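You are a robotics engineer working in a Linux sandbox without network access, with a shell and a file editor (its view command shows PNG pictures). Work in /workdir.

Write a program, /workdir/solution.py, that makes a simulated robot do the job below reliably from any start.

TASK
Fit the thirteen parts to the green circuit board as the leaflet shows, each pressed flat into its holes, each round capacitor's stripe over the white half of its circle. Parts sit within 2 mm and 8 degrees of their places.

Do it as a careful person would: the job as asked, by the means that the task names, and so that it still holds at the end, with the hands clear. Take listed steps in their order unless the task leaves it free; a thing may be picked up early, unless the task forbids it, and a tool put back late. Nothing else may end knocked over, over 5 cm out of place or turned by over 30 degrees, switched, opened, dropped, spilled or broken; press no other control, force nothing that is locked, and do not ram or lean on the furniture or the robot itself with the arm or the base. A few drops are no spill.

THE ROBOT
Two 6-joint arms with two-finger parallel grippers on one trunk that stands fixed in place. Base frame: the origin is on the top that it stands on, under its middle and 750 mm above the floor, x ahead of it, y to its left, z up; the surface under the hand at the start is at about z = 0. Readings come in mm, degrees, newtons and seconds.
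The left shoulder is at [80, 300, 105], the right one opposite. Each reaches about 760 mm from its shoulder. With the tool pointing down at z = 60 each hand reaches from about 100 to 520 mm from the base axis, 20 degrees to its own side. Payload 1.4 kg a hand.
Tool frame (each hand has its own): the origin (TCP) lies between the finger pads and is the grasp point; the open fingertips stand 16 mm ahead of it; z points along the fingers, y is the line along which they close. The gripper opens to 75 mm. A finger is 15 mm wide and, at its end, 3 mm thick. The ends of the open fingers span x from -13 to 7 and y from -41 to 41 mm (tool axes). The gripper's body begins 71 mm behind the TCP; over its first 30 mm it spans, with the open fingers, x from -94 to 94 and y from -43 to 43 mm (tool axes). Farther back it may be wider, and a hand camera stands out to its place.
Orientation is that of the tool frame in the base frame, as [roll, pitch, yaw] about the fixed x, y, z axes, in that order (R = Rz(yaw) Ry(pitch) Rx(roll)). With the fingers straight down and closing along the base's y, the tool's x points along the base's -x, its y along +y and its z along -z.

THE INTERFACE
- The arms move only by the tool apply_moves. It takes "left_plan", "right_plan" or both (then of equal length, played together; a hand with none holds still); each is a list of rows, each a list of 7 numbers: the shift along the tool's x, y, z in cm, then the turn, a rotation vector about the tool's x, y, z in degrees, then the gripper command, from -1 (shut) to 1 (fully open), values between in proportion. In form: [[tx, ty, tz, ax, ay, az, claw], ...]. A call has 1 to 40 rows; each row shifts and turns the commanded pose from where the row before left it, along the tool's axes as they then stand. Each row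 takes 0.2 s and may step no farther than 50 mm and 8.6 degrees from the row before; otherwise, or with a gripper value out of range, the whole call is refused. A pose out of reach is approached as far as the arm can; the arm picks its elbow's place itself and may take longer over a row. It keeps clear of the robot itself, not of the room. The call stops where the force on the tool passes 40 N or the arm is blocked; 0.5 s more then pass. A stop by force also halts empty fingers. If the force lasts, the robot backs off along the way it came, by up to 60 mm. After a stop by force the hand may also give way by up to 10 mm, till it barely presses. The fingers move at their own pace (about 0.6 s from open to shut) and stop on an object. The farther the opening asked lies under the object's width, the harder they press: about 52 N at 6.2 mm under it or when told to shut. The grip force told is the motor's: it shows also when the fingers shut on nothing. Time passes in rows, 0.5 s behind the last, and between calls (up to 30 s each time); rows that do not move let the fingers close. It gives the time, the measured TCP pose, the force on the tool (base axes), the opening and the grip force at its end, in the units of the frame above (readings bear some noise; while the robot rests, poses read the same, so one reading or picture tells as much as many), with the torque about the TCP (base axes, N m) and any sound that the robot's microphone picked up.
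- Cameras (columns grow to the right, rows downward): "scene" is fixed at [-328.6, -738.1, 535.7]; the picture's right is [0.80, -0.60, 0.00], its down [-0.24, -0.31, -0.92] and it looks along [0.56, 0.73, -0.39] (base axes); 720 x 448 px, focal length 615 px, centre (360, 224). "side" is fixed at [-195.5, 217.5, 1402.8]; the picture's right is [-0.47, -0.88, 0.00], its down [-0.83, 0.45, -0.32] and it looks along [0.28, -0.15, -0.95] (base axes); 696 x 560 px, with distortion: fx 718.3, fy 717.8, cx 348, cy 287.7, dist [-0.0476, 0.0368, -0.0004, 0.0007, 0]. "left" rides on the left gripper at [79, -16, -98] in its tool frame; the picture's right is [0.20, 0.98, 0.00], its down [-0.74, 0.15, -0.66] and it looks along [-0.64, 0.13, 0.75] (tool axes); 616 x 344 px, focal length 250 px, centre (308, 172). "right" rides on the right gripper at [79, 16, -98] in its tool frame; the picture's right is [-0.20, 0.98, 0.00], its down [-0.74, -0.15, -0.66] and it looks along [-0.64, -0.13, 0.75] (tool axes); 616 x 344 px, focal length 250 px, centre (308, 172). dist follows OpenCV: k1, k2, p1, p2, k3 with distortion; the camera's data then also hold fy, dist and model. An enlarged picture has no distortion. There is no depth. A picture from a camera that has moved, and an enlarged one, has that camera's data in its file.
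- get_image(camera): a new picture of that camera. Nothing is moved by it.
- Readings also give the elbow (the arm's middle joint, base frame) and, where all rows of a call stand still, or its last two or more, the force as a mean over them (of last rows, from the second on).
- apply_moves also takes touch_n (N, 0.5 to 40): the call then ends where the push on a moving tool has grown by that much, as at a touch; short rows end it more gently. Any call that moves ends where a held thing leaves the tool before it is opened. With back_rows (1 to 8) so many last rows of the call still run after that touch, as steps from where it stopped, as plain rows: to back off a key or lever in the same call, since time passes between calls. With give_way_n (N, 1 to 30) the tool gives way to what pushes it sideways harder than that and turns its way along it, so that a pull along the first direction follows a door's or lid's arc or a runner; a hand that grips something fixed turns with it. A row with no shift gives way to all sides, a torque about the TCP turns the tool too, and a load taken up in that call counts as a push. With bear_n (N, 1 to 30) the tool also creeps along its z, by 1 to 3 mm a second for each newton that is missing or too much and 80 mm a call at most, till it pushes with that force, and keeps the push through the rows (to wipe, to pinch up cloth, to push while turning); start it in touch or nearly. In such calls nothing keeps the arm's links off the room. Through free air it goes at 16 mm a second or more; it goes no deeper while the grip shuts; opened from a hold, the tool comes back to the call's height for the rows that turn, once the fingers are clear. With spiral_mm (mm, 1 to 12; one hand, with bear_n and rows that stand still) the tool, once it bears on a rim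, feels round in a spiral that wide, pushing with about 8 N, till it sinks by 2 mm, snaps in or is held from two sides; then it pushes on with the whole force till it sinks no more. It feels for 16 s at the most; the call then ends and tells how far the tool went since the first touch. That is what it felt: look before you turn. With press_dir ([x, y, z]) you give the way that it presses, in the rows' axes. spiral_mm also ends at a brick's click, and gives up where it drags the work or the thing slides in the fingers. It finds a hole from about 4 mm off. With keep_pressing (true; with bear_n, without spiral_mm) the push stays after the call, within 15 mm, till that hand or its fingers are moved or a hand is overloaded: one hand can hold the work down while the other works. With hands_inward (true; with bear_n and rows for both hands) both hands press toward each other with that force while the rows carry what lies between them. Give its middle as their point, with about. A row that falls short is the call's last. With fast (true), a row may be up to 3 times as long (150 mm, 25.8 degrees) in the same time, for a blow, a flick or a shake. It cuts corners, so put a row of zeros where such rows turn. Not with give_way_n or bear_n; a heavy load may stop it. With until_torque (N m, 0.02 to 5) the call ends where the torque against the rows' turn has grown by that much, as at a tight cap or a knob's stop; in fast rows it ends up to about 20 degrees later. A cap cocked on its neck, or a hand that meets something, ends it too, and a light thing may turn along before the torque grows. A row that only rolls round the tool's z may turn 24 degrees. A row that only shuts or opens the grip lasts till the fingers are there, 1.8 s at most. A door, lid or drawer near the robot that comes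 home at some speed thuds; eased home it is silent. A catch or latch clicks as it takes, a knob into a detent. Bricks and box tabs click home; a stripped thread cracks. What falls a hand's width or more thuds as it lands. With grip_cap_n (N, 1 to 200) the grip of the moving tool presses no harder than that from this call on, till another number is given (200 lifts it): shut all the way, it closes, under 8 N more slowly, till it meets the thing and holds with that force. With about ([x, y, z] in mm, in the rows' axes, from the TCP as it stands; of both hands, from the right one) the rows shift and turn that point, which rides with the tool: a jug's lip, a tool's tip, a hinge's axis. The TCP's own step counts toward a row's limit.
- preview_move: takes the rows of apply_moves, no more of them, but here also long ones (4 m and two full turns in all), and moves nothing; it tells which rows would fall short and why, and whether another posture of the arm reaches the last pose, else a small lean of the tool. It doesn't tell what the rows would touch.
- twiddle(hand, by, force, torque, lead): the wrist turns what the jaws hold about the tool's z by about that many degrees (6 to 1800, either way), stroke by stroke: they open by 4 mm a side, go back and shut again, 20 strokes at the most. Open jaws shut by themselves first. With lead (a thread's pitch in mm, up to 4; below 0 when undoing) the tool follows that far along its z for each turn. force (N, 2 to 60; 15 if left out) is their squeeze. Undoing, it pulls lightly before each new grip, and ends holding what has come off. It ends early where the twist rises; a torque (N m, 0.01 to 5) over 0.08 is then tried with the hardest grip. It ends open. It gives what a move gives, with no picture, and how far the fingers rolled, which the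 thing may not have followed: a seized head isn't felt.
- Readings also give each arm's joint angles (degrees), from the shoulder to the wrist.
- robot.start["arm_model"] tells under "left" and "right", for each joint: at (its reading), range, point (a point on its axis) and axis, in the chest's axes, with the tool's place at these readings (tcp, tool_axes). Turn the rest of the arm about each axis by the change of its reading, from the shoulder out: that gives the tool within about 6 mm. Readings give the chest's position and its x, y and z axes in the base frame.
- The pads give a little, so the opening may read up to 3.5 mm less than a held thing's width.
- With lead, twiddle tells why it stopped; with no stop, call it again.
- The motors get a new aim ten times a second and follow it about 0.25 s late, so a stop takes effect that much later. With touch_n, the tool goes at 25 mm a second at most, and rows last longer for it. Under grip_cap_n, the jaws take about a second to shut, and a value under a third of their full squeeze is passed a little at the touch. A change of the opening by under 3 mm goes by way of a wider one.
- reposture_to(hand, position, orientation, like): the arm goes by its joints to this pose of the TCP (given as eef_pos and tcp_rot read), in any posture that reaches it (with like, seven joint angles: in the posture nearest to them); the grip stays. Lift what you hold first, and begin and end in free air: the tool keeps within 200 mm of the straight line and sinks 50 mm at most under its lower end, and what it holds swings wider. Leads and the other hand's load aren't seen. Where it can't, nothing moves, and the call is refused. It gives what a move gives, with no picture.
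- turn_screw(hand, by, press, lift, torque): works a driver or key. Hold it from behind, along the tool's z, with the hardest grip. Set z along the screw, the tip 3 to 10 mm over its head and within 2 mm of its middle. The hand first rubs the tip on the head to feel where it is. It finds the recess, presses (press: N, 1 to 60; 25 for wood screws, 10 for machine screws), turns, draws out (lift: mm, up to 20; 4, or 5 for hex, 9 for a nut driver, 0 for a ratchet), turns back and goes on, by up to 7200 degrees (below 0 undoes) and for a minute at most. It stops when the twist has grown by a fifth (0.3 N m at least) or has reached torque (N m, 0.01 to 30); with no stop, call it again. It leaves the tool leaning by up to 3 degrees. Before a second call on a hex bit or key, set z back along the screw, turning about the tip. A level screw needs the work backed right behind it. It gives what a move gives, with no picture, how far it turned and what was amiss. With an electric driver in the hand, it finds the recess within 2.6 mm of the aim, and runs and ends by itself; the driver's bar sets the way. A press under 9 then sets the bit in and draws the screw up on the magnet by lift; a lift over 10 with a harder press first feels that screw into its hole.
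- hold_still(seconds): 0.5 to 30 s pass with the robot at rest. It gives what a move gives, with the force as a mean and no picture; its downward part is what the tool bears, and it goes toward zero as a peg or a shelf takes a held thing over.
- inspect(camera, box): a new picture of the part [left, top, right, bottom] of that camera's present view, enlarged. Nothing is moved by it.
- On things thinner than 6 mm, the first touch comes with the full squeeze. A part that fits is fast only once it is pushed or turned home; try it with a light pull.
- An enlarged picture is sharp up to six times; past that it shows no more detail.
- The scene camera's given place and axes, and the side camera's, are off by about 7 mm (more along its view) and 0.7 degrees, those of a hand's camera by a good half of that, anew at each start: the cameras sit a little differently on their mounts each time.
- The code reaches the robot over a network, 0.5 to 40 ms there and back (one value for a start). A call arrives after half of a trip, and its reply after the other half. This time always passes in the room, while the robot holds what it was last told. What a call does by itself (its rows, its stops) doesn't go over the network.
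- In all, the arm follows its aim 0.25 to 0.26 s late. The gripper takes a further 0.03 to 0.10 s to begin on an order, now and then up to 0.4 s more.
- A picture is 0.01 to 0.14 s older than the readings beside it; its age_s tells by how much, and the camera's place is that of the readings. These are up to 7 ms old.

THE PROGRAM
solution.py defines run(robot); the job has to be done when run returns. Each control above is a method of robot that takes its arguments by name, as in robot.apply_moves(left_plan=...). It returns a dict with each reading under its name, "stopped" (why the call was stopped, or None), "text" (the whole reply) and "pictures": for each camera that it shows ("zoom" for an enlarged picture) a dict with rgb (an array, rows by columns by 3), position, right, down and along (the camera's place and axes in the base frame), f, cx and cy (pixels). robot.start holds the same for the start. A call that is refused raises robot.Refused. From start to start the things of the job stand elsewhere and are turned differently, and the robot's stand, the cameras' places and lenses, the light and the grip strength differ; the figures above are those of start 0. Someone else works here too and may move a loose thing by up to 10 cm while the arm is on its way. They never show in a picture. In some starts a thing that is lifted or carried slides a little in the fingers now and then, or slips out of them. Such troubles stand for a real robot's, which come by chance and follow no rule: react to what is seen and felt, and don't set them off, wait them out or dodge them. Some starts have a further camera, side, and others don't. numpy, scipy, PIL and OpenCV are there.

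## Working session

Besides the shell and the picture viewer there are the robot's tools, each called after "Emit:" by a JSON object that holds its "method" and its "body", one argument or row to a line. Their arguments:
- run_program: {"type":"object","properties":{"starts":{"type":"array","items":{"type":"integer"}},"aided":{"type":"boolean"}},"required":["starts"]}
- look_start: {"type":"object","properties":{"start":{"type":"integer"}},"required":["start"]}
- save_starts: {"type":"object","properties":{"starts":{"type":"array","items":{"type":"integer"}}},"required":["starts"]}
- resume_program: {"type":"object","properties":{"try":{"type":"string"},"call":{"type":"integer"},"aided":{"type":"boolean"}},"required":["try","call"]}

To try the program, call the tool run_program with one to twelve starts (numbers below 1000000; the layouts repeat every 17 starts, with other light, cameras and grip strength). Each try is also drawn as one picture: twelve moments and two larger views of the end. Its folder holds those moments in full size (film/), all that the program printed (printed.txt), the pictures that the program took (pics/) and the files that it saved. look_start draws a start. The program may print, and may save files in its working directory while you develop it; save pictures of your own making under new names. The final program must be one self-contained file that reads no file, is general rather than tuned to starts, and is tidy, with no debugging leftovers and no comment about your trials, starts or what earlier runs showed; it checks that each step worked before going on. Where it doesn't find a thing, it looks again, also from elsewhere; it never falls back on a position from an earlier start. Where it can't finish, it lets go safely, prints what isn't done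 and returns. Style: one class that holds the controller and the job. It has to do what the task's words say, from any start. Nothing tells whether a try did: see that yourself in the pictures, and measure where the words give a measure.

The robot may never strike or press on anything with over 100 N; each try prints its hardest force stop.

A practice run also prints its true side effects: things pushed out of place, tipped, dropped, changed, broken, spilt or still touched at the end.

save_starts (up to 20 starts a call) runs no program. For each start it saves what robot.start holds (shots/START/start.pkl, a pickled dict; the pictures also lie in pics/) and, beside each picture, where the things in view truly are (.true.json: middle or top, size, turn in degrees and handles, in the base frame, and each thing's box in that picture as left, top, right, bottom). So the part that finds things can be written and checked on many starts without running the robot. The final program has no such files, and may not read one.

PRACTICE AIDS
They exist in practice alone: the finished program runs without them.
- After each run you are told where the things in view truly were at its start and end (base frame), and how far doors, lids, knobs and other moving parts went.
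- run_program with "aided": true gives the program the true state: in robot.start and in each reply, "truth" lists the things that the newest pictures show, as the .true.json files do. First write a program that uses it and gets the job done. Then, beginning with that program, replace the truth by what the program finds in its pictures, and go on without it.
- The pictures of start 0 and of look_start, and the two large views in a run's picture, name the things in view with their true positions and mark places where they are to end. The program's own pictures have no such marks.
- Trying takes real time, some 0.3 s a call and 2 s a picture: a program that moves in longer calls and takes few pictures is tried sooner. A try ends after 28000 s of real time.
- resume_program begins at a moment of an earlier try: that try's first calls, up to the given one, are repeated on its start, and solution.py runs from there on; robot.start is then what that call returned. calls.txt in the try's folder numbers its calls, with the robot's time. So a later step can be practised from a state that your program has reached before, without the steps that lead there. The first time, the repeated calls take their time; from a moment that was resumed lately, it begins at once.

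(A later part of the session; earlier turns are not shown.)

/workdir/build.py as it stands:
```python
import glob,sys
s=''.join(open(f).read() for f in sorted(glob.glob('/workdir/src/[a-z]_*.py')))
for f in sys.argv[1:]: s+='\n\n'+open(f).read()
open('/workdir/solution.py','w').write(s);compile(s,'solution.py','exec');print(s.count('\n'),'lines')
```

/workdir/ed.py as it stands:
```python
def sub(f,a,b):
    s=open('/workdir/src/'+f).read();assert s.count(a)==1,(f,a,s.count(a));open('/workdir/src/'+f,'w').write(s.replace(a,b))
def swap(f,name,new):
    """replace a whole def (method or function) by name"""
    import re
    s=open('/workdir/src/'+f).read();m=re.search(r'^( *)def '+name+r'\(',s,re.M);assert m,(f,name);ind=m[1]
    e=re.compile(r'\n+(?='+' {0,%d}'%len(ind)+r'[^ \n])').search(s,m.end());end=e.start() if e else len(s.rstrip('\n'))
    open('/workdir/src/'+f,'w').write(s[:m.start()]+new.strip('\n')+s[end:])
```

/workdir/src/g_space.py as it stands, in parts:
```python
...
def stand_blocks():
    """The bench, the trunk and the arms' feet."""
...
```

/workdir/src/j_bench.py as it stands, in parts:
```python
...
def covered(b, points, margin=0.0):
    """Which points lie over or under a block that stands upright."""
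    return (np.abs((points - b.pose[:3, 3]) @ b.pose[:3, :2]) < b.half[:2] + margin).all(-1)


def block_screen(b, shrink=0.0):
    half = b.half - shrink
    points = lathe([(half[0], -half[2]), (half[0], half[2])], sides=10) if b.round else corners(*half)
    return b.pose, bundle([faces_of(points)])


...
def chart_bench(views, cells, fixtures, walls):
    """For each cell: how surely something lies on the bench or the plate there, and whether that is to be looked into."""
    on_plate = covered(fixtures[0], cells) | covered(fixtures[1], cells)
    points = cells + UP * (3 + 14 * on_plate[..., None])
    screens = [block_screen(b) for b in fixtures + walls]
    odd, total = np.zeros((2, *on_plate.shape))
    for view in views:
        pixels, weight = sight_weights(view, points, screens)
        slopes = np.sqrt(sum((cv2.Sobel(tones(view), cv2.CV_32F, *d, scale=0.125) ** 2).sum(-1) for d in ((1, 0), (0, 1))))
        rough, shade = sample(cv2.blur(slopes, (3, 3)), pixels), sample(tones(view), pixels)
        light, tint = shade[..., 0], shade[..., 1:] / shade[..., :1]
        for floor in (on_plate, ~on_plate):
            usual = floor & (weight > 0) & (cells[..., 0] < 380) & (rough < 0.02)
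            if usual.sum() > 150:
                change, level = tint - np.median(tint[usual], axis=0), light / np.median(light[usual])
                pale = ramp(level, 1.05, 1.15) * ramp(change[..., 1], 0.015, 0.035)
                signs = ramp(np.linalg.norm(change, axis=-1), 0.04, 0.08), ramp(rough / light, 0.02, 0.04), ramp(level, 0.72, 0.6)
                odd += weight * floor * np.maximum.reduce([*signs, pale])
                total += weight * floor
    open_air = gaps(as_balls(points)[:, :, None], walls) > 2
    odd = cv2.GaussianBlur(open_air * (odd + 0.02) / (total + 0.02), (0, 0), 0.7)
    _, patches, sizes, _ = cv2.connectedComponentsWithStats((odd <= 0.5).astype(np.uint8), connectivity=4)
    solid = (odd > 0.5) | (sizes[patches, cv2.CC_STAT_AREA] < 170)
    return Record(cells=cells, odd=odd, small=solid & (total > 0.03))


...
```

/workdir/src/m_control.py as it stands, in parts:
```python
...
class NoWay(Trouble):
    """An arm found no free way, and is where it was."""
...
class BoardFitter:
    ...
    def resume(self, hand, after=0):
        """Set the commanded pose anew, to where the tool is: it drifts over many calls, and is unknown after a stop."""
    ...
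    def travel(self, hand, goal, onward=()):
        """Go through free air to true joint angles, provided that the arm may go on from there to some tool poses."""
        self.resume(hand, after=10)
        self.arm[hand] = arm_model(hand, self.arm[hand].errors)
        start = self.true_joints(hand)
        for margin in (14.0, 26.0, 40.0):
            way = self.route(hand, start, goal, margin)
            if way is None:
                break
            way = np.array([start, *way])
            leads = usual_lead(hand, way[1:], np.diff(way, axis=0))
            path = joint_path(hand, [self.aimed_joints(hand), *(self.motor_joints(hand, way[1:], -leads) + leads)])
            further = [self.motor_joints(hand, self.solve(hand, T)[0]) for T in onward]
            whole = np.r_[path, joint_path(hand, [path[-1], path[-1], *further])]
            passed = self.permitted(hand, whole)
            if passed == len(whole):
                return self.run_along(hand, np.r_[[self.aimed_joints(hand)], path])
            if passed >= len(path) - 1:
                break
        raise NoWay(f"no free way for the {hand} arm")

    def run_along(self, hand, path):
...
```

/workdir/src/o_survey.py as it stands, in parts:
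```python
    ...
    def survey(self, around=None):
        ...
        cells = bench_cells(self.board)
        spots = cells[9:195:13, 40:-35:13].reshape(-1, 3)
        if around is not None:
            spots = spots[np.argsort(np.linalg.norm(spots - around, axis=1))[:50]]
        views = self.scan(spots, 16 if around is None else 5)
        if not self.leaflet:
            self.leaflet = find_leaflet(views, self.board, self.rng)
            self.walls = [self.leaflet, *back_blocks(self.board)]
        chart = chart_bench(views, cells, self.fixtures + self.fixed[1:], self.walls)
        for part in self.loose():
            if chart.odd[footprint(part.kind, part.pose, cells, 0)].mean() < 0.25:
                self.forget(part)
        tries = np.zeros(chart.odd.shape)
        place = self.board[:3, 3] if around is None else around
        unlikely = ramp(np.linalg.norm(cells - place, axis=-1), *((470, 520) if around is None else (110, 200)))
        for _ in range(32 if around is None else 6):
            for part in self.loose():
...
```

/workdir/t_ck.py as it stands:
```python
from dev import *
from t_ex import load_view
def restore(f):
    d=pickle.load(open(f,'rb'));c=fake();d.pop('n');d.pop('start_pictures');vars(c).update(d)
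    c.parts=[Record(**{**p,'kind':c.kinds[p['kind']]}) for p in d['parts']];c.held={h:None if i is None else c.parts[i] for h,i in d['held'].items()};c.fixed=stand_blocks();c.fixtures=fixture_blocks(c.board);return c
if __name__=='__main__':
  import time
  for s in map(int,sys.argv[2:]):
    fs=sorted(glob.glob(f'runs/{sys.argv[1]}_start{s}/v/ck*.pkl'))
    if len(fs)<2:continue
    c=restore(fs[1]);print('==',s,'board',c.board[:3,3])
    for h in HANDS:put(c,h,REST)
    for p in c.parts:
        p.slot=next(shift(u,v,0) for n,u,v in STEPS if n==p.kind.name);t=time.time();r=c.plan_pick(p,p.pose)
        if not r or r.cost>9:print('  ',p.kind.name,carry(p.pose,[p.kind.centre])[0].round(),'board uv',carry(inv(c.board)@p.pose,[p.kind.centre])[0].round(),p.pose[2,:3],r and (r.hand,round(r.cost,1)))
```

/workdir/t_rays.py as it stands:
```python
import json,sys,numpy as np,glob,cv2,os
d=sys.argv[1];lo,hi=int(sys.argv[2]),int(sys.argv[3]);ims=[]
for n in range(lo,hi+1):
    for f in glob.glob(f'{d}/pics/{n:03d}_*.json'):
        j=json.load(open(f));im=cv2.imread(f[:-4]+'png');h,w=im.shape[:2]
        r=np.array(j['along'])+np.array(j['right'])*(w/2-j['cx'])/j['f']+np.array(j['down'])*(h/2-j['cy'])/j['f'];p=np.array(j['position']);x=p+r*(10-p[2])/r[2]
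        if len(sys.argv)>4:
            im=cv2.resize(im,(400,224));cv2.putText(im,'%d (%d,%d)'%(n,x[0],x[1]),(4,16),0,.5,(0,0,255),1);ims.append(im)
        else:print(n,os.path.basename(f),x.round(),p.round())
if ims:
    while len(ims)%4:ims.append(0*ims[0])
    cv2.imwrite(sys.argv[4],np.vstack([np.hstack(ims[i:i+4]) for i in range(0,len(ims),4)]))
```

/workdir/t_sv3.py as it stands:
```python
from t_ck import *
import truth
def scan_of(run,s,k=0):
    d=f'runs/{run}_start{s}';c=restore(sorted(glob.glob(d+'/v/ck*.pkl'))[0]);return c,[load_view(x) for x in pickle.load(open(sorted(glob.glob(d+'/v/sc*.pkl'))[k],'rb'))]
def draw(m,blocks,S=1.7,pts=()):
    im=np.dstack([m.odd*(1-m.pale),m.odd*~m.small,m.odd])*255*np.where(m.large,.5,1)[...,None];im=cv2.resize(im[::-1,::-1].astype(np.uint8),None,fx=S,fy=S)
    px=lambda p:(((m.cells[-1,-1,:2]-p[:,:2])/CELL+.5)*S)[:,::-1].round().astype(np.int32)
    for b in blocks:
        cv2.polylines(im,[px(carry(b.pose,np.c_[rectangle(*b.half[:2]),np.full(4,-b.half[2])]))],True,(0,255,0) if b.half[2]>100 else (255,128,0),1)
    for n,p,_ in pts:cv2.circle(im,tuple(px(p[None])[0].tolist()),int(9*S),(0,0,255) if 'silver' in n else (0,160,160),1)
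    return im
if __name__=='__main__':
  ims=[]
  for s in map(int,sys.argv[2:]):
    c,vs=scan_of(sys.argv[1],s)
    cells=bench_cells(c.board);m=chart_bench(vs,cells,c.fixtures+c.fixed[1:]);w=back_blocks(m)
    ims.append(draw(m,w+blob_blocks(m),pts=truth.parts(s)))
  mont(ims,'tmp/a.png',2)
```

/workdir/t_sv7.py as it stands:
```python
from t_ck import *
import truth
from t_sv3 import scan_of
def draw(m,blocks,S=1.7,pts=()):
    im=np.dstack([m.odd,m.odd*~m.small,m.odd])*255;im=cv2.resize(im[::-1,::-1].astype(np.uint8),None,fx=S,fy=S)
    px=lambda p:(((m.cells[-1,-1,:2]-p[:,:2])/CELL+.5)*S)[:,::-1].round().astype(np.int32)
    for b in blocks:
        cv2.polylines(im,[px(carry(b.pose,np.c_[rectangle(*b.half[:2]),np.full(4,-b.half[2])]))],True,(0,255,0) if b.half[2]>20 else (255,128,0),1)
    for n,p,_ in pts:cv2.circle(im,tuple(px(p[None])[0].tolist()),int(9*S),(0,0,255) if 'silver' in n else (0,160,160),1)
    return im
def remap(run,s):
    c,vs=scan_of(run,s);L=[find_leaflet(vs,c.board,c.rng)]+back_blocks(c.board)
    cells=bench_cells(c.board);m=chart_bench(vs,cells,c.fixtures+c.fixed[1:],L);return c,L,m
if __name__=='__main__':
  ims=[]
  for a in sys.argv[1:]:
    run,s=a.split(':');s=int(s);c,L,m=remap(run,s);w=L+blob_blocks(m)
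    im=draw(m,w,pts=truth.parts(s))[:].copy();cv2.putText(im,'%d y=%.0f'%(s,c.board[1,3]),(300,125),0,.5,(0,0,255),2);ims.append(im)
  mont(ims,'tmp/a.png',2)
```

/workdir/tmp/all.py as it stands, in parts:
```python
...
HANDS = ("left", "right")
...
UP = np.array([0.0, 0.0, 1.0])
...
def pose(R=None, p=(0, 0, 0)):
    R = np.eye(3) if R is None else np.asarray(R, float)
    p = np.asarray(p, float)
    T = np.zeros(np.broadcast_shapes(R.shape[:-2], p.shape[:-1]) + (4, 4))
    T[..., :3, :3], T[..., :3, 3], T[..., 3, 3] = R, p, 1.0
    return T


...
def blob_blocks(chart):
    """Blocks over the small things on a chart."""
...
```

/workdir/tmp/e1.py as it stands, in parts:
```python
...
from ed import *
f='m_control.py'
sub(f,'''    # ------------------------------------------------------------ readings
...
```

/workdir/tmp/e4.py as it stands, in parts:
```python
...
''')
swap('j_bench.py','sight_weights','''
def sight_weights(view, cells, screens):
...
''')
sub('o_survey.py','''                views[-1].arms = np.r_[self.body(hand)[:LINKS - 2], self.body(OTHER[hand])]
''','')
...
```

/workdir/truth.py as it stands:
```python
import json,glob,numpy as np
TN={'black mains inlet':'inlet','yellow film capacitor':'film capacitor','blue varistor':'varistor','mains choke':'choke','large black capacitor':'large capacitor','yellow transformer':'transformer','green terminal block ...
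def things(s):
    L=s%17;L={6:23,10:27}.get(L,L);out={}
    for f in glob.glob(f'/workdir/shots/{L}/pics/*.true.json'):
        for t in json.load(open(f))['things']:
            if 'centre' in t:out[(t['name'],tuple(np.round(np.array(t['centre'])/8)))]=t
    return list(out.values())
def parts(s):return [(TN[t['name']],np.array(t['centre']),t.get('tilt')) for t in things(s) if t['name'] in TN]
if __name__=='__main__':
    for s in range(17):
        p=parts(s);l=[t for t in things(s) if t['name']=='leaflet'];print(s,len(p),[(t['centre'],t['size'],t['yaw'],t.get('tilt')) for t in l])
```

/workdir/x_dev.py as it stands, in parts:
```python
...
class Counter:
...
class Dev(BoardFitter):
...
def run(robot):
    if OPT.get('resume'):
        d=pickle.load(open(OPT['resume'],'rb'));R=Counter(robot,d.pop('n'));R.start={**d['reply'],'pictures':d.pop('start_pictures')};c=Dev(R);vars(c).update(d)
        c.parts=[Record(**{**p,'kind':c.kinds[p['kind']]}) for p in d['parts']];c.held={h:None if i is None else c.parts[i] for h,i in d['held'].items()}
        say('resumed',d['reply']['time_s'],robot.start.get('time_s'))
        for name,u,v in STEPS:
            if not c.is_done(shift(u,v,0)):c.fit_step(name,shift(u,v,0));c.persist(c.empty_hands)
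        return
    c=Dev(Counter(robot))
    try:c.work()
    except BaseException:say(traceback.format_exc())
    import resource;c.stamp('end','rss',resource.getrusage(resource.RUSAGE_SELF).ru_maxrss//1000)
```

View /workdir/tmp/a.png

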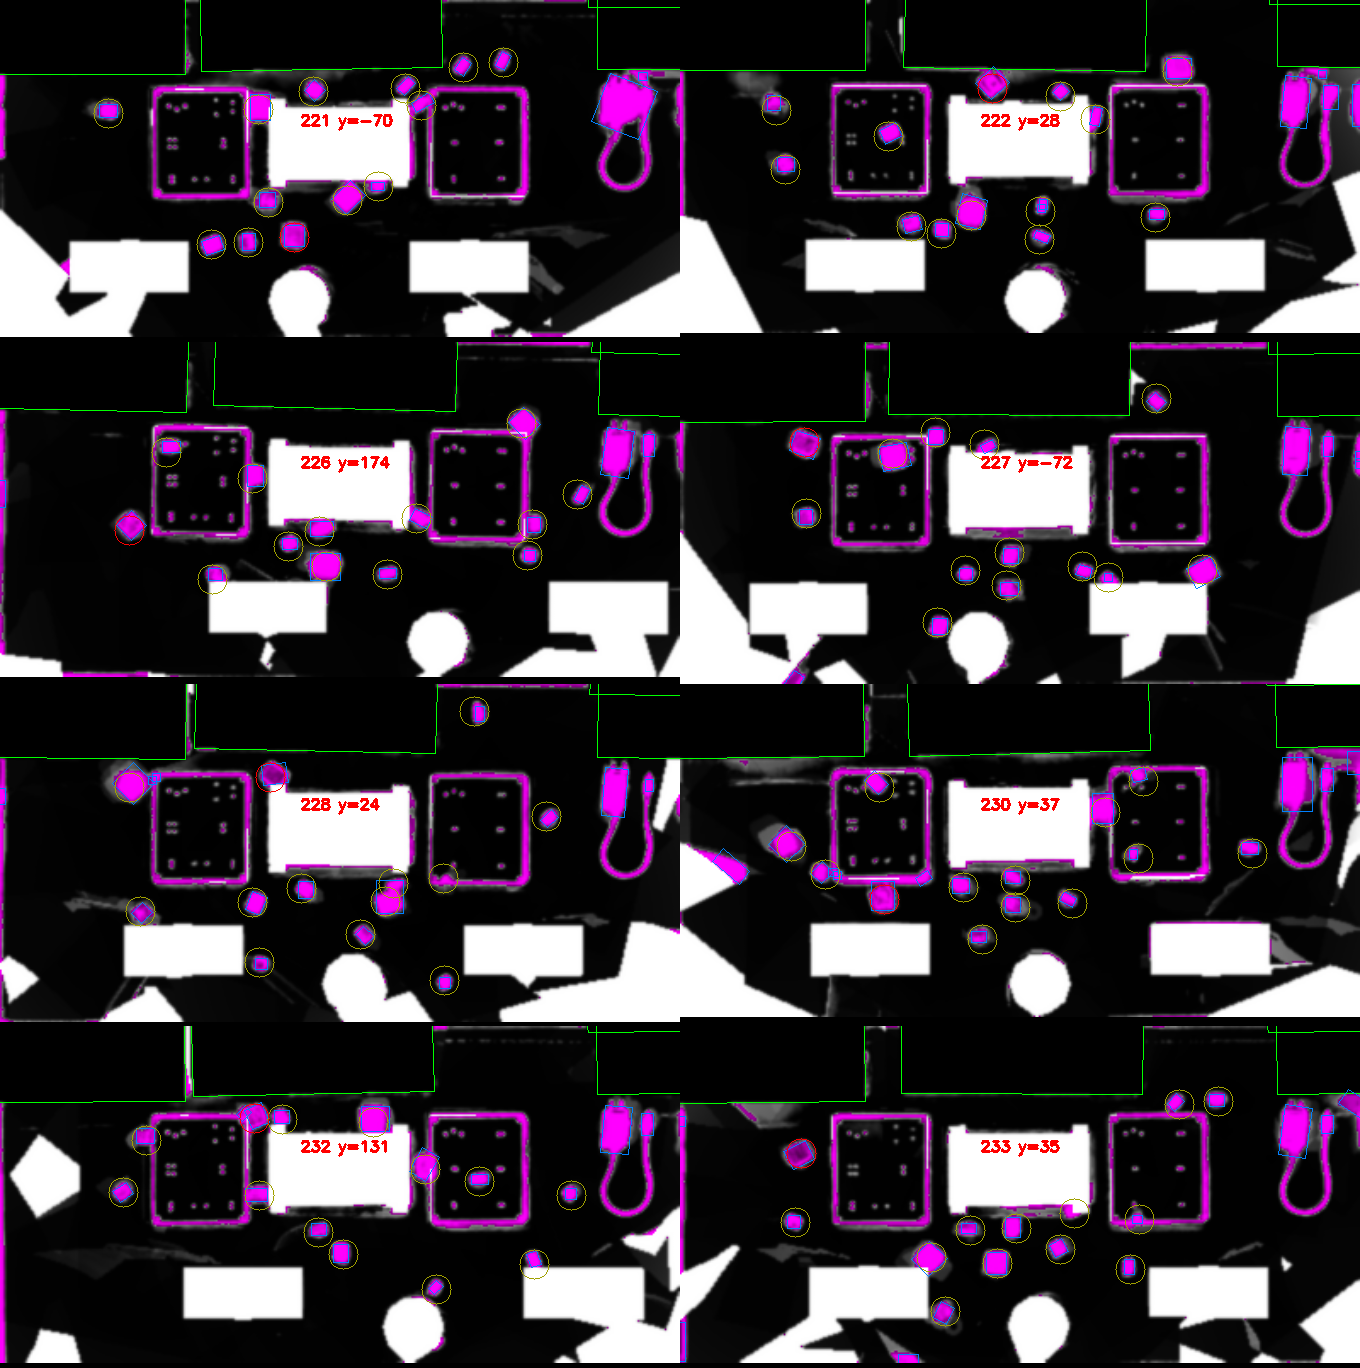

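```bash
cd /workdir; export OMP_NUM_THREADS=1; cp -r src /tmp/src_pre; python3 - <<'E'
from ed import *
sub('j_bench.py','''    """For each cell: how surely something lies on the bench or the plate there, and whether that is to be looked into."""
    on_plate = covered(fixtures[0], cells) | covered(fixtures[1], cells)
    points = cells + UP * (3 + 14 * on_plate[..., None])
    screens = [block_screen(b) for b in fixtures + walls]
''','''    """For each cell: how surely something lies on the bench, a foam plate or an arm's foot there, and whether that is to be looked into."""
    stand = stand_blocks()[1:]
    on_plate, on_foot = (covered(left, cells) | covered(right, cells) for left, right in (fixtures[:2], stand[2::2]))
    points = cells + UP * (3 + 14 * on_plate + 3 * on_foot)[..., None]
    screens = [block_screen(b) for b in fixtures + stand + walls]
''')
sub('j_bench.py','for floor in (on_plate, ~on_plate):','for floor in (on_plate, on_foot, ~(on_plate | on_foot)):')
sub('o_survey.py','chart_bench(views, cells, self.fixtures + self.fixed[1:], self.walls)','chart_bench(views, cells, self.fixtures, self.walls)')
E
sed -i 's/c.fixtures+c.fixed\[1:\],L)/c.fixtures,L)/' t_sv7.py
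python3 build.py x_dev.py; python3 t_sv7.py 034:221 034:222 034:226 034:227 034:228 034:230 034:232 034:233
```

```text
3097 lines
```

View /workdir/tmp/a.png

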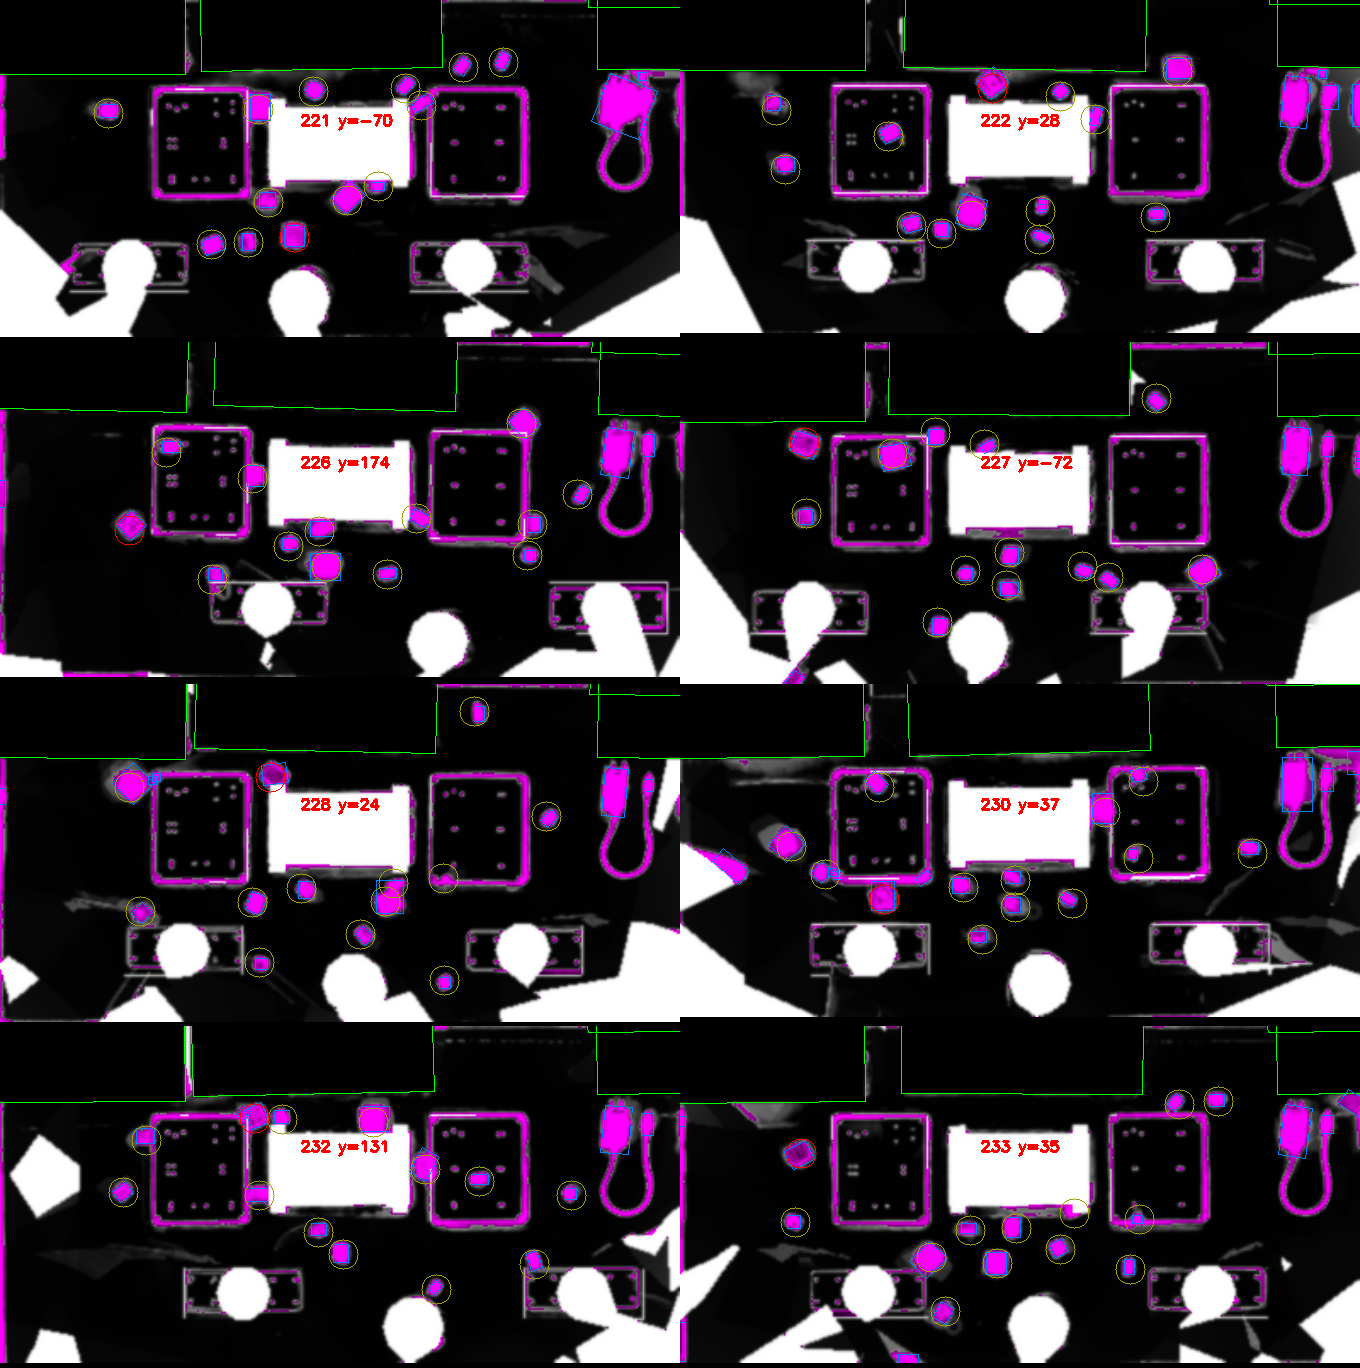

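```bash
cd /workdir; export OMP_NUM_THREADS=1; cat > t_sv9.py <<'E'
from t_sv7 import *
st=stand_blocks()
for d in sorted(glob.glob('runs/02[6-9]_*')+glob.glob('runs/03[0-5]_*'))[int(sys.argv[1])::2]:
    if not glob.glob(d+'/v/sc*.pkl'):continue
    run,s=d[5:8],int(d.split('start')[1])
    try:c,L,m=remap(run,s)
    except Exception as e:print(d,'err',repr(e)[:60]);continue
    tp=np.array([p[:2] for _,p,_ in truth.parts(s%17)])
    out=[]
    for b in blob_blocks(m):
        p=b.pose[:3,3]
        if (covered(st[3],p,8) or covered(st[5],p,8) or p[0]<-30) and np.linalg.norm(tp-p[:2],axis=1).min()>22:out.append((p[:2].round().tolist(),b.half[:2].round().tolist()))
    print(d,out,flush=True)
E
(python3 t_sv9.py 0 > /tmp/o0 2>&1 &  python3 t_sv9.py 1 > /tmp/o1 2>&1; wait); cat /tmp/o0 /tmp/o1 | grep -v '\[\]$'; cat /tmp/o0 /tmp/o1 | wc -l
```

```text
runs/029_start177 [([-53.0, -353.0], [31.0, 20.0])]
runs/029_start81 [([-43.0, -257.0], [12.0, 31.0])]
runs/029_start83 [([30.0, -389.0], [10.0, 10.0])]
runs/034_start227 [([-67.0, 325.0], [11.0, 15.0])]
runs/034_start233 [([-60.0, 231.0], [18.0, 10.0])]
runs/034_start235 [([28.0, 392.0], [7.0, 7.0])]
runs/027_start60 [([-39.0, -403.0], [28.0, 11.0])]
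runs/029_start179 [([-50.0, -267.0], [15.0, 8.0])]
runs/029_start84 [([-51.0, 1025.0], [8.0, 20.0])]
runs/032_start202 [([27.0, -370.0], [14.0, 7.0])]
runs/032_start210 [([62.0, 380.0], [12.0, 26.0])]
45
```

```bash
cd /workdir; for s in 240 241 242 243 245 246 247 248 249 251; do echo == $s; cat runs/036_start$s/printed.txt; done; grep -n "preview_move" runs/036_start249/calls.txt | wc -l
```

```text
== 240
All parts are fitted.
== 241
682 s: no free way for the right arm
1040 s: the coil doesn't show in the right hand
All parts are fitted.
== 242
1125 s: the choke is not where it was
1744 s: the large capacitor has left the left fingers
1775 s: the right fingers did not get to their place
All parts are fitted.
== 243
401 s: the terminal is not where it was
706 s: no free way for the right arm
706 s: no free way for the right arm
724 s: the right fingers did not get to their place
781 s: the left arm fell short
838 s: no free way for the right arm
908 s: the left fingers missed the varistor
1246 s: the choke is not where it was
2032 s: no free way for the right arm
2035 s: no free way for the right arm
2039 s: no free way for the right arm
2043 s: no free way for the right arm
2046 s: no free way for the right arm
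2050 s: no free way for the right arm
2053 s: no free way for the right arm
2057 s: no free way for the right arm
All parts are fitted.
== 245
524 s: no free way for the left arm
524 s: no free way for the left arm
1565 s: no free way for the left arm
1565 s: no free way for the left arm
1565 s: no free way for the left arm
1702 s: the right fingers missed the silver heat sink
1722 s: the silver heat sink is not where it was
1755 s: the right fingers did not get to their place
All parts are fitted.
== 246
838 s: the coil is not where it was
852 s: the coil is not where it was
1032 s: no free way for the left arm
1174 s: the small capacitor is not where it was
1239 s: the left fingers missed the small capacitor
1517 s: the left arm fell short
All parts are fitted.
== 247
604 s: the right fingers did not get to their place
888 s: the coil did not go into its holes
All parts are fitted.
== 248
1491 s: the left arm fell short
1545 s: the left fingers did not get to their place
1601 s: the left fingers did not get to their place
All parts are fitted.
== 249
782 s: the left fingers missed the film capacitor
1009 s: the right fingers missed the choke
1035 s: the right fingers missed the choke
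1062 s: the right fingers missed the choke
1094 s: the right fingers missed the choke
1456 s: the left fingers missed the small capacitor
1742 s: no free way for the right arm
1748 s: no free way for the right arm
All parts are fitted.
== 251
1059 s: the right fingers did not get to their place
1894 s: no free way for the left arm
2030 s: the right fingers did not get to their place
All parts are fitted.
358
```

```bash
cd /workdir; awk '$2>=985 && $2<=1130' runs/036_start249/calls.txt | grep -c inspect; python3 - <<'E'
import glob,json,os
# map pictures to call order
d='runs/036_start249'
calls=[l.split() for l in open(d+'/calls.txt')]
pc=[c for c in calls if c[3] in('inspect','get_image')]
fs=sorted([f for f in glob.glob(d+'/pics/*.json') if not os.path.basename(f).startswith('000')],key=lambda f:int(os.path.basename(f).split('_')[0]))
print(len(pc),len(fs))
for c,f in zip(pc,fs):
    if 985<=float(c[1])<=1135:print(c,os.path.basename(f))
E
awk '$2>=2010 && $2<=2075' runs/036_start243/calls.txt | tr '\n' ';'
```

```text
16
416 416
['774', '988.2', 's', 'inspect'] 828_zoom.json
['777', '992.1', 's', 'inspect'] 831_zoom.json
['780', '997.0', 's', 'inspect'] 834_zoom.json
['782', '998.8', 's', 'inspect'] 836_zoom.json
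['793', '1018.7', 's', 'inspect'] 848_zoom.json
['796', '1023.4', 's', 'inspect'] 851_zoom.json
['798', '1025.1', 's', 'inspect'] 853_zoom.json
['808', '1044.1', 's', 'inspect'] 863_zoom.json
['811', '1049.8', 's', 'inspect'] 866_zoom.json
['813', '1051.5', 's', 'inspect'] 868_zoom.json
['825', '1073.2', 's', 'inspect'] 881_zoom.json
['828', '1077.9', 's', 'inspect'] 884_zoom.json
['830', '1079.7', 's', 'inspect'] 886_zoom.json
['851', '1120.9', 's', 'inspect'] 907_zoom.json
['854', '1123.9', 's', 'inspect'] 910_zoom.json
['857', '1129.4', 's', 'inspect'] 914_zoom.json
1390 2010.5 s apply_moves;1391 2010.5 s preview_move;1392 2012.0 s apply_moves;1393 2012.1 s inspect;1394 2012.1 s preview_move;1395 2015.0 s apply_moves;1396 2015.1 s inspect;1397 2015.7 s preview_move;1398 2019.2 s apply_moves;1399 2019.2 s inspect;1400 2020.5 s apply_moves;1401 2022.0 s apply_moves;1402 2023.3 s apply_moves;1403 2025.1 s apply_moves;1404 2026.2 s apply_moves;1405 2028.0 s apply_moves;1406 2028.0 s inspect;1407 2029.0 s reposture_to;1408 2029.0 s preview_move;1409 2031.8 s apply_moves;1410 2031.8 s inspect;1411 2034.3 s preview_move;1412 2035.4 s apply_moves;1413 2035.4 s inspect;1414 2037.9 s preview_move;1415 2039.0 s apply_moves;1416 2039.1 s inspect;1417 2041.4 s preview_move;1418 2042.6 s apply_moves;1419 2042.6 s inspect;1420 2045.0 s preview_move;1421 2046.2 s apply_moves;1422 2046.2 s inspect;1423 2048.6 s preview_move;1424 2049.7 s apply_moves;1425 2049.7 s inspect;1426 2052.1 s preview_move;1427 2053.2 s apply_moves;1428 2053.3 s inspect;1429 2055.7 s preview_move;1430 2056.8 s apply_moves;1431 2056.9 s inspect;1432 2059.6 s preview_move;1433 2063.9 s apply_moves;1434 2066.1 s apply_moves;1435 2066.8 s apply_moves;1436 2067.9 s apply_moves;1437 2070.1 s apply_moves;1438 2070.8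 s reposture_to;1439 2070.9 s preview_move;1440 2073.0 s apply_moves;1441 2073.1 s inspect;1442 2073.1 s preview_move;1443 2074.8 s apply_moves;1444 2074.8 s inspect;
```

```bash
cd /workdir; python3 t_rays.py runs/036_start249 828 914 /tmp/a.png
```

```text
(no output)
```

View /tmp/a.png

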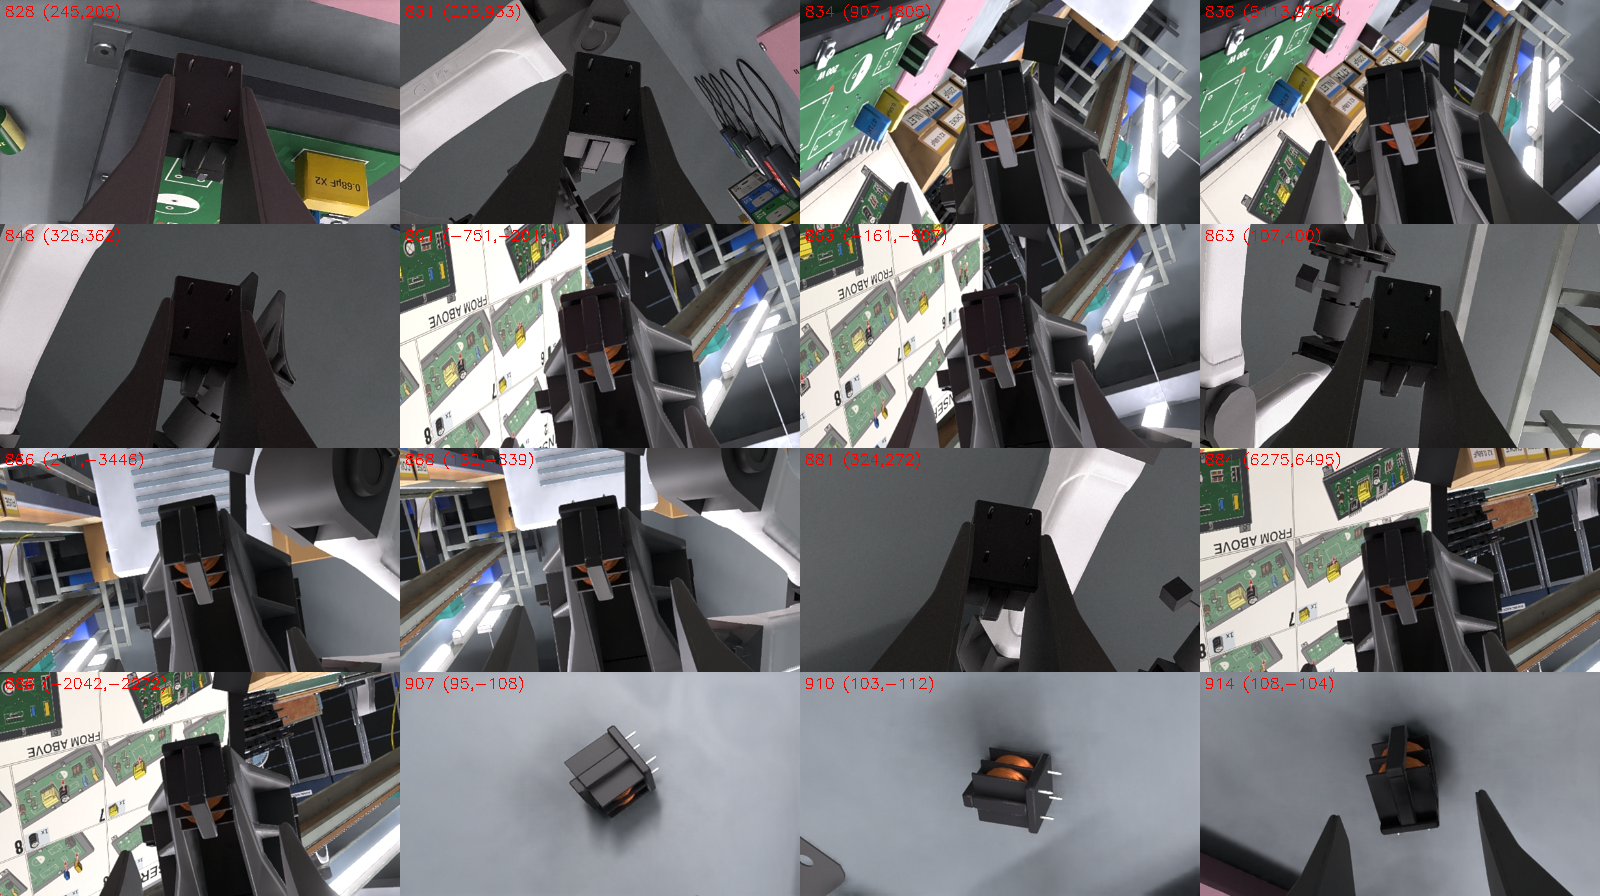

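```bash
cd /workdir; export OMP_NUM_THREADS=1; python3 - <<'E'
from ed import *
sub('m_control.py','''                break
        raise NoWay(f"no free way for the {hand} arm")''','''                break
        self.resume(hand, after=1)
        raise NoWay(f"no free way for the {hand} arm")''')
E
echo '{"troubles":8,"step_limit":900,"limit":4500,"only":["large capacitor"]}' > opt.json; python3 build.py x_dev.py; awk 'length>140' solution.py | head -3
```

```text
3098 lines
        least[widths == width] = np.concatenate([gaps(place_balls(some, finger_skin(width)), blocks, 12.0) for some in batches(T[widths == width], 500)])
TN={'black mains inlet':'inlet','yellow film capacitor':'film capacitor','blue varistor':'varistor','mains choke':'choke','large black capacitor':'large capacitor','yellow transformer':'transformer','green terminal block':'terminal','copper rod coil':'coil','small green capacitor':'small capacitor','silver heat sink':'silver heat sink','black heat sink':'black heat sink'}
                odd=[l for l in r['text'].split('\n') if l and 'allow a turn' not in l and 'so far' not in l and not l.startswith(('time_s','left_','right_','chest'))]
```

Emit:
{"method": "resume_program", "body": {
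  "try": "036_start250",
  "call": 1091,
  "aided": true
}}

```text
start 250: the program ran to its end; ended at 1456 s after 8 calls; force stops 0; side effects: none; picture: runs/038_start250/film.png
truly, at the start (base frame, mm): black mains inlet middle [170.0, 122.0, 8.0], turned 178.0 degrees; yellow film capacitor middle [173.0, 40.0, 5.0], turned 93.0 degrees; blue varistor middle [184.0, 430.0, 4.0], turned -115.0 degrees; mains choke middle [136.0, -38.0, 14.0], turned 25.0 degrees; large black capacitor middle [26.0, 166.0, 18.0], turned -123.0 degrees; silver heat sink middle [305.0, 420.0, 7.0], turned -60.0 degrees; yellow transformer middle [121.0, 190.0, 17.0], turned 51.0 degrees; black heat sink middle [111.0, 74.0, 7.0], turned -7.0 degrees; green terminal block middle [199.0, -62.0, 9.0], turned -67.0 degrees; copper rod coil middle [392.0, -247.0, 7.0], turned -125.0 degrees; small green capacitor middle [188.0, -177.0, 25.0], turned -37.0 degrees; small green capacitor middle [397.0, -317.0, 6.0], turned -179.0 degrees; small green capacitor middle [100.0, -161.0, 6.0], turned -93.0 degrees; small spares box middle [448.0, 335.0, 51.0], turned -90.0 degrees; small spares box middle [445.0, 335.0, 17.0], turned -92.0 degrees; small spares box middle [445.0, 399.0, 51.0], turned -91.0 degrees
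truly, at the end (base frame, mm): black mains inlet middle [251.0, 128.0, 27.0], turned -92.0 degrees; yellow film capacitor middle [297.0, 124.0, 29.0], turned 89.0 degrees; blue varistor middle [297.0, 94.0, 30.0], turned -91.0 degrees; mains choke middle [251.0, 92.0, 31.0], turned -90.0 degrees; large black capacitor middle [-64.0, 132.0, 12.0], turned -123.0 degrees; silver heat sink middle [305.0, 420.0, 7.0], turned -60.0 degrees; yellow transformer middle [275.0, 7.0, 35.0], turned -90.0 degrees; black heat sink middle [111.0, 74.0, 7.0], turned -7.0 degrees; green terminal block middle [301.0, -70.0, 27.0], turned -91.0 degrees; copper rod coil middle [269.0, -60.0, 31.0], turned 91.0 degrees; small green capacitor middle [269.0, -31.0, 32.0], turned -91.0 degrees; small green capacitor middle [241.0, -60.0, 32.0], turned -90.0 degrees; small green capacitor middle [241.0, -31.0, 32.0], turned -92.0 degrees; yellow-label adapter lead middle [249.0, -481.0, 4.0]; yellow-label wall adapter middle [346.0, -454.0, 13.0], turned -94.0 degrees; red-label wall adapter middle [346.0, -589.0, 13.0], turned -87.0 degrees
```

```bash
cd /workdir; cat runs/038_start250/log.txt | head -40; cat runs/038_start250/printed.txt; tail -10 runs/038_start250/calls.txt
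```

```text
Traceback (most recent call last):
  File "solution.py", line 3096, in run
    try:c.work()
        ~~~~~~^^
  File "solution.py", line 2911, in work
    if self.persist(self.withdraw) and self.persist(self.prepare):
                                       ~~~~~~~~~~~~^^^^^^^^^^^^^^
  File "solution.py", line 2882, in persist
    action(*arguments)
    ~~~~~~^^^^^^^^^^^^
  File "solution.py", line 2890, in prepare
    self.find_board()
    ~~~~~~~~~~~~~~~^^
  File "solution.py", line 1873, in find_board
    q, eyes = self.viewpoints(hand, corners(60, 150, 0.0) + (270, y, 0), 260, 360, (55, 90), 6000)
              ~~~~~~~~~~~~~~~^^^^^^^^^^^^^^^^^^^^^^^^^^^^^^^^^^^^^^^^^^^^^^^^^^^^^^^^^^^^^^^^^^^^^
  File "solution.py", line 1605, in viewpoints
    k = k[self.shown(hand, T[k], points).mean(1) > 0.8]
          ~~~~~~~~~~^^^^^^^^^^^^^^^^^^^^
  File "solution.py", line 1584, in shown
    view = self.lens(hand, np.eye(4))
  File "solution.py", line 1578, in lens
    picture = self.robot.start["pictures"][hand]
              ~~~~~~~~~~~~~~~~~~~~~~~~~~~~^^^^^^
KeyError: 'left'

[8 1456s cpu 1] end rss 95
1090 1439.2 s preview_move
1091 1444.8 s apply_moves
1092 1445.6 s reposture_to
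1093 1447.7 s apply_moves
1094 1447.8 s preview_move
1095 1450.3 s apply_moves
1096 1451.0 s reposture_to
1097 1453.1 s apply_moves
1098 1453.2 s preview_move
1099 1455.7 s apply_moves
```

```bash
cd /workdir; python3 - <<'E'
s=open('x_dev.py').read()
s=s.replace("    c=Dev(Counter(robot))\n","    R=Counter(robot)\n    if 'left' not in R.start.get('pictures',{}):R.start={**R.start,'pictures':{h:robot.get_image(camera=h)['pictures'][h] for h in HANDS}}\n    c=Dev(R)\n")
open('x_dev.py','w').write(s)
E
python3 build.py x_dev.py
```

```text
3100 lines
```

Emit:
{"method": "resume_program", "body": {
  "try": "036_start250",
  "call": 1091,
  "aided": true
}}

```text
start 250: the program ran to its end; ended at 1676 s after 174 calls; force stops 0; side effects: none; picture: runs/039_start250/film.png
truly, at the start (base frame, mm): black mains inlet middle [170.0, 122.0, 8.0], turned 178.0 degrees; yellow film capacitor middle [173.0, 40.0, 5.0], turned 93.0 degrees; blue varistor middle [184.0, 430.0, 4.0], turned -115.0 degrees; mains choke middle [136.0, -38.0, 14.0], turned 25.0 degrees; large black capacitor middle [26.0, 166.0, 18.0], turned -123.0 degrees; silver heat sink middle [305.0, 420.0, 7.0], turned -60.0 degrees; yellow transformer middle [121.0, 190.0, 17.0], turned 51.0 degrees; black heat sink middle [111.0, 74.0, 7.0], turned -7.0 degrees; green terminal block middle [199.0, -62.0, 9.0], turned -67.0 degrees; copper rod coil middle [392.0, -247.0, 7.0], turned -125.0 degrees; small green capacitor middle [188.0, -177.0, 25.0], turned -37.0 degrees; small green capacitor middle [397.0, -317.0, 6.0], turned -179.0 degrees; small green capacitor middle [100.0, -161.0, 6.0], turned -93.0 degrees; small spares box middle [448.0, 335.0, 51.0],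 turned -90.0 degrees; small spares box middle [445.0, 335.0, 17.0], turned -92.0 degrees; small spares box middle [445.0, 399.0, 51.0], turned -91.0 degrees
truly, at the end (base frame, mm): black mains inlet middle [251.0, 128.0, 27.0], turned -92.0 degrees; yellow film capacitor middle [297.0, 124.0, 29.0], turned 89.0 degrees; blue varistor middle [297.0, 94.0, 30.0], turned -91.0 degrees; mains choke middle [251.0, 92.0, 31.0], turned -90.0 degrees; large black capacitor middle [-64.0, 132.0, 12.0], turned -123.0 degrees; silver heat sink middle [305.0, 420.0, 7.0], turned -60.0 degrees; yellow transformer middle [275.0, 7.0, 35.0], turned -90.0 degrees; black heat sink middle [111.0, 74.0, 7.0], turned -7.0 degrees; green terminal block middle [301.0, -70.0, 27.0], turned -91.0 degrees; copper rod coil middle [269.0, -60.0, 31.0], turned 91.0 degrees; small green capacitor middle [269.0, -31.0, 32.0], turned -91.0 degrees; small green capacitor middle [241.0, -60.0, 32.0], turned -90.0 degrees; small green capacitor middle [241.0, -31.0, 32.0], turned -92.0 degrees; yellow-label adapter lead middle [249.0, -481.0, 4.0]; yellow-label wall adapter middle [346.0, -454.0, 13.0], turned -94.0 degrees; red-label wall adapter middle [346.0, -589.0, 13.0], turned -87.0 degrees
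Not fitted: terminal, inlet, varistor, film capacitor, coil, choke, small capacitor, small capacitor, small capacitor, transformer, large capacitor, silver heat sink, black heat sink
```

```bash
cd /workdir; cat runs/039_start250/log.txt | head -40; sed -n 1092,1130p runs/039_start250/calls.txt | tr '\n' ';'; python3 t_rays.py runs/039_start250 0 1400 | head -50
```

```text
  TROUBLE Trouble the board was not found @ ['find_board']
  TROUBLE Trouble the board was not found @ ['find_board']
  TROUBLE Trouble the left camera saw too little of the board @ ['calibrate']
[172 1676s cpu 5] end rss 119
1092 1444.8 s get_image;1093 1444.8 s get_image;1094 1445.7 s reposture_to;1095 1447.8 s apply_moves;1096 1447.8 s preview_move;1097 1450.4 s apply_moves;1098 1451.2 s reposture_to;1099 1453.3 s apply_moves;1100 1453.3 s preview_move;1101 1455.8 s apply_moves;1102 1455.9 s preview_move;1103 1459.2 s apply_moves;1104 1459.2 s get_image;1105 1459.2 s inspect;1106 1459.3 s inspect;1107 1459.4 s preview_move;1108 1463.2 s apply_moves;1109 1463.2 s get_image;1110 1463.2 s preview_move;1111 1468.0 s apply_moves;1112 1468.0 s preview_move;1113 1475.1 s apply_moves;1114 1475.1 s get_image;1115 1475.1 s inspect;1116 1475.2 s inspect;1117 1475.3 s preview_move;1118 1477.3 s apply_moves;1119 1477.3 s get_image;1120 1477.3 s inspect;1121 1477.4 s inspect;1122 1477.5 s preview_move;1123 1485.5 s apply_moves;1124 1485.5 s preview_move;1125 1489.2 s apply_moves;1126 1489.2 s get_image;1127 1489.2 s inspect;1128 1489.3 s inspect;1129 1489.4 s preview_move;1130 1493.1 s apply_moves;1156 1156_left.json [301. 705.  10.] [167. 418. 255.]
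1157 1157_right.json [ 310. -750.   10.] [ 163. -431.  249.]
1168 1168_left.json [261. 180.  10.] [228. 156. 353.]
1169 1169_zoom.json [266.  49.  10.] [228. 156. 353.]
1170 1170_zoom.json [266.  48.  10.] [228. 156. 353.]
1173 1173_left.json [318. 552.  10.] [227. 416. 342.]
1178 1178_right.json [229. -42.  10.] [ 263. -114.  358.]
1179 1179_zoom.json [284.  45.  10.] [ 263. -114.  358.]
1180 1180_zoom.json [284.  45.  10.] [ 263. -114.  358.]
1183 1183_right.json [160. 113.  10.] [209.  65. 352.]
1184 1184_zoom.json [289.  39.  10.] [209.  65. 352.]
1185 1185_zoom.json [289.  39.  10.] [209.  65. 352.]
1190 1190_left.json [317. 398.  10.] [291. 409. 333.]
1191 1191_zoom.json [265. 142.  10.] [291. 409. 333.]
1192 1192_zoom.json [265. 142.  10.] [291. 409. 333.]
1197 1197_right.json [ 276. -491.   10.] [ 301. -380.  343.]
1202 1202_left.json [154. 697.  10.] [250. 569. 360.]
1207 1207_left.json [183.  82.  10.] [228. 186. 353.]
1208 1208_zoom.json [283.  38.  10.] [228. 186. 354.]
1209 1209_zoom.json [283.  38.  10.] [228. 186. 354.]
1214 1214_left.json [337. 513.  10.] [229. 401. 346.]
1219 1219_right.json [306.  -3.  10.] [ 247. -252.  338.]
1220 1220_zoom.json [287.  44.  10.] [ 247. -252.  338.]
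1221 1221_zoom.json [287.  44.  10.] [ 247. -252.  338.]
1222 1222_zoom.json [478. -38.  10.] [ 247. -252.  338.]
1223 1223_zoom.json [478. -38.  10.] [ 247. -252.  338.]
1226 1226_right.json [308. 141.  10.] [214.  52. 352.]
1227 1227_zoom.json [292.  34.  10.] [214.  52. 352.]
1228 1228_zoom.json [292.  34.  10.] [214.  52. 352.]
1233 1233_left.json [327. 353.  10.] [327. 263. 344.]
1234 1234_zoom.json [277. 163.  10.] [327. 263. 344.]
1235 1235_zoom.json [277. 163.  10.] [327. 263. 344.]
1241 1241_right.json [ 282. -477.   10.] [ 212. -345.  347.]
1246 1246_left.json [251. 686.  10.] [299. 522. 356.]
1250 1250_left.json [337.  10.  10.] [235. 196. 354.]
1251 1251_zoom.json [277.  27.  10.] [235. 196. 354.]
1252 1252_zoom.json [277.  28.  10.] [235. 196. 354.]
1256 1256_left.json [181. 508.  10.] [209. 410. 344.]
1263 1263_right.json [303. -18.  10.] [280. -52. 333.]
1264 1264_zoom.json [282.  19.  10.] [280. -52. 333.]
1265 1265_zoom.json [282.  19.  10.] [280. -51. 333.]
1270 1270_zoom.json [282.  29.  10.] [200. 211. 231.]
1273 1273_zoom.json [291.  28.  10.] [ -6. 226. 304.]
1276 1276_zoom.json [302.  31.  10.] [-14.  94. 195.]
1279 1279_zoom.json [288.  34.  10.] [ 24. 100. 445.]
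1282 1282_zoom.json [278.  41.  10.] [322. -15. 293.]
1285 1285_zoom.json [293.  41.  10.] [123.  -4. 203.]
1288 1288_zoom.json [305.  27.  10.] [ 92. 113. 170.]
1291 1291_zoom.json [292.  25.  10.] [164. 171. 162.]
1294 1294_zoom.json [286.  33.  10.] [ 85. 183. 338.]
```

```bash
cd /workdir; echo '{"troubles":8,"step_limit":900,"limit":4500,"only":["large capacitor"],"244":{"only":["varistor"]}}' > opt.json; python3 build.py x_dev.py
```

```text
3100 lines
```

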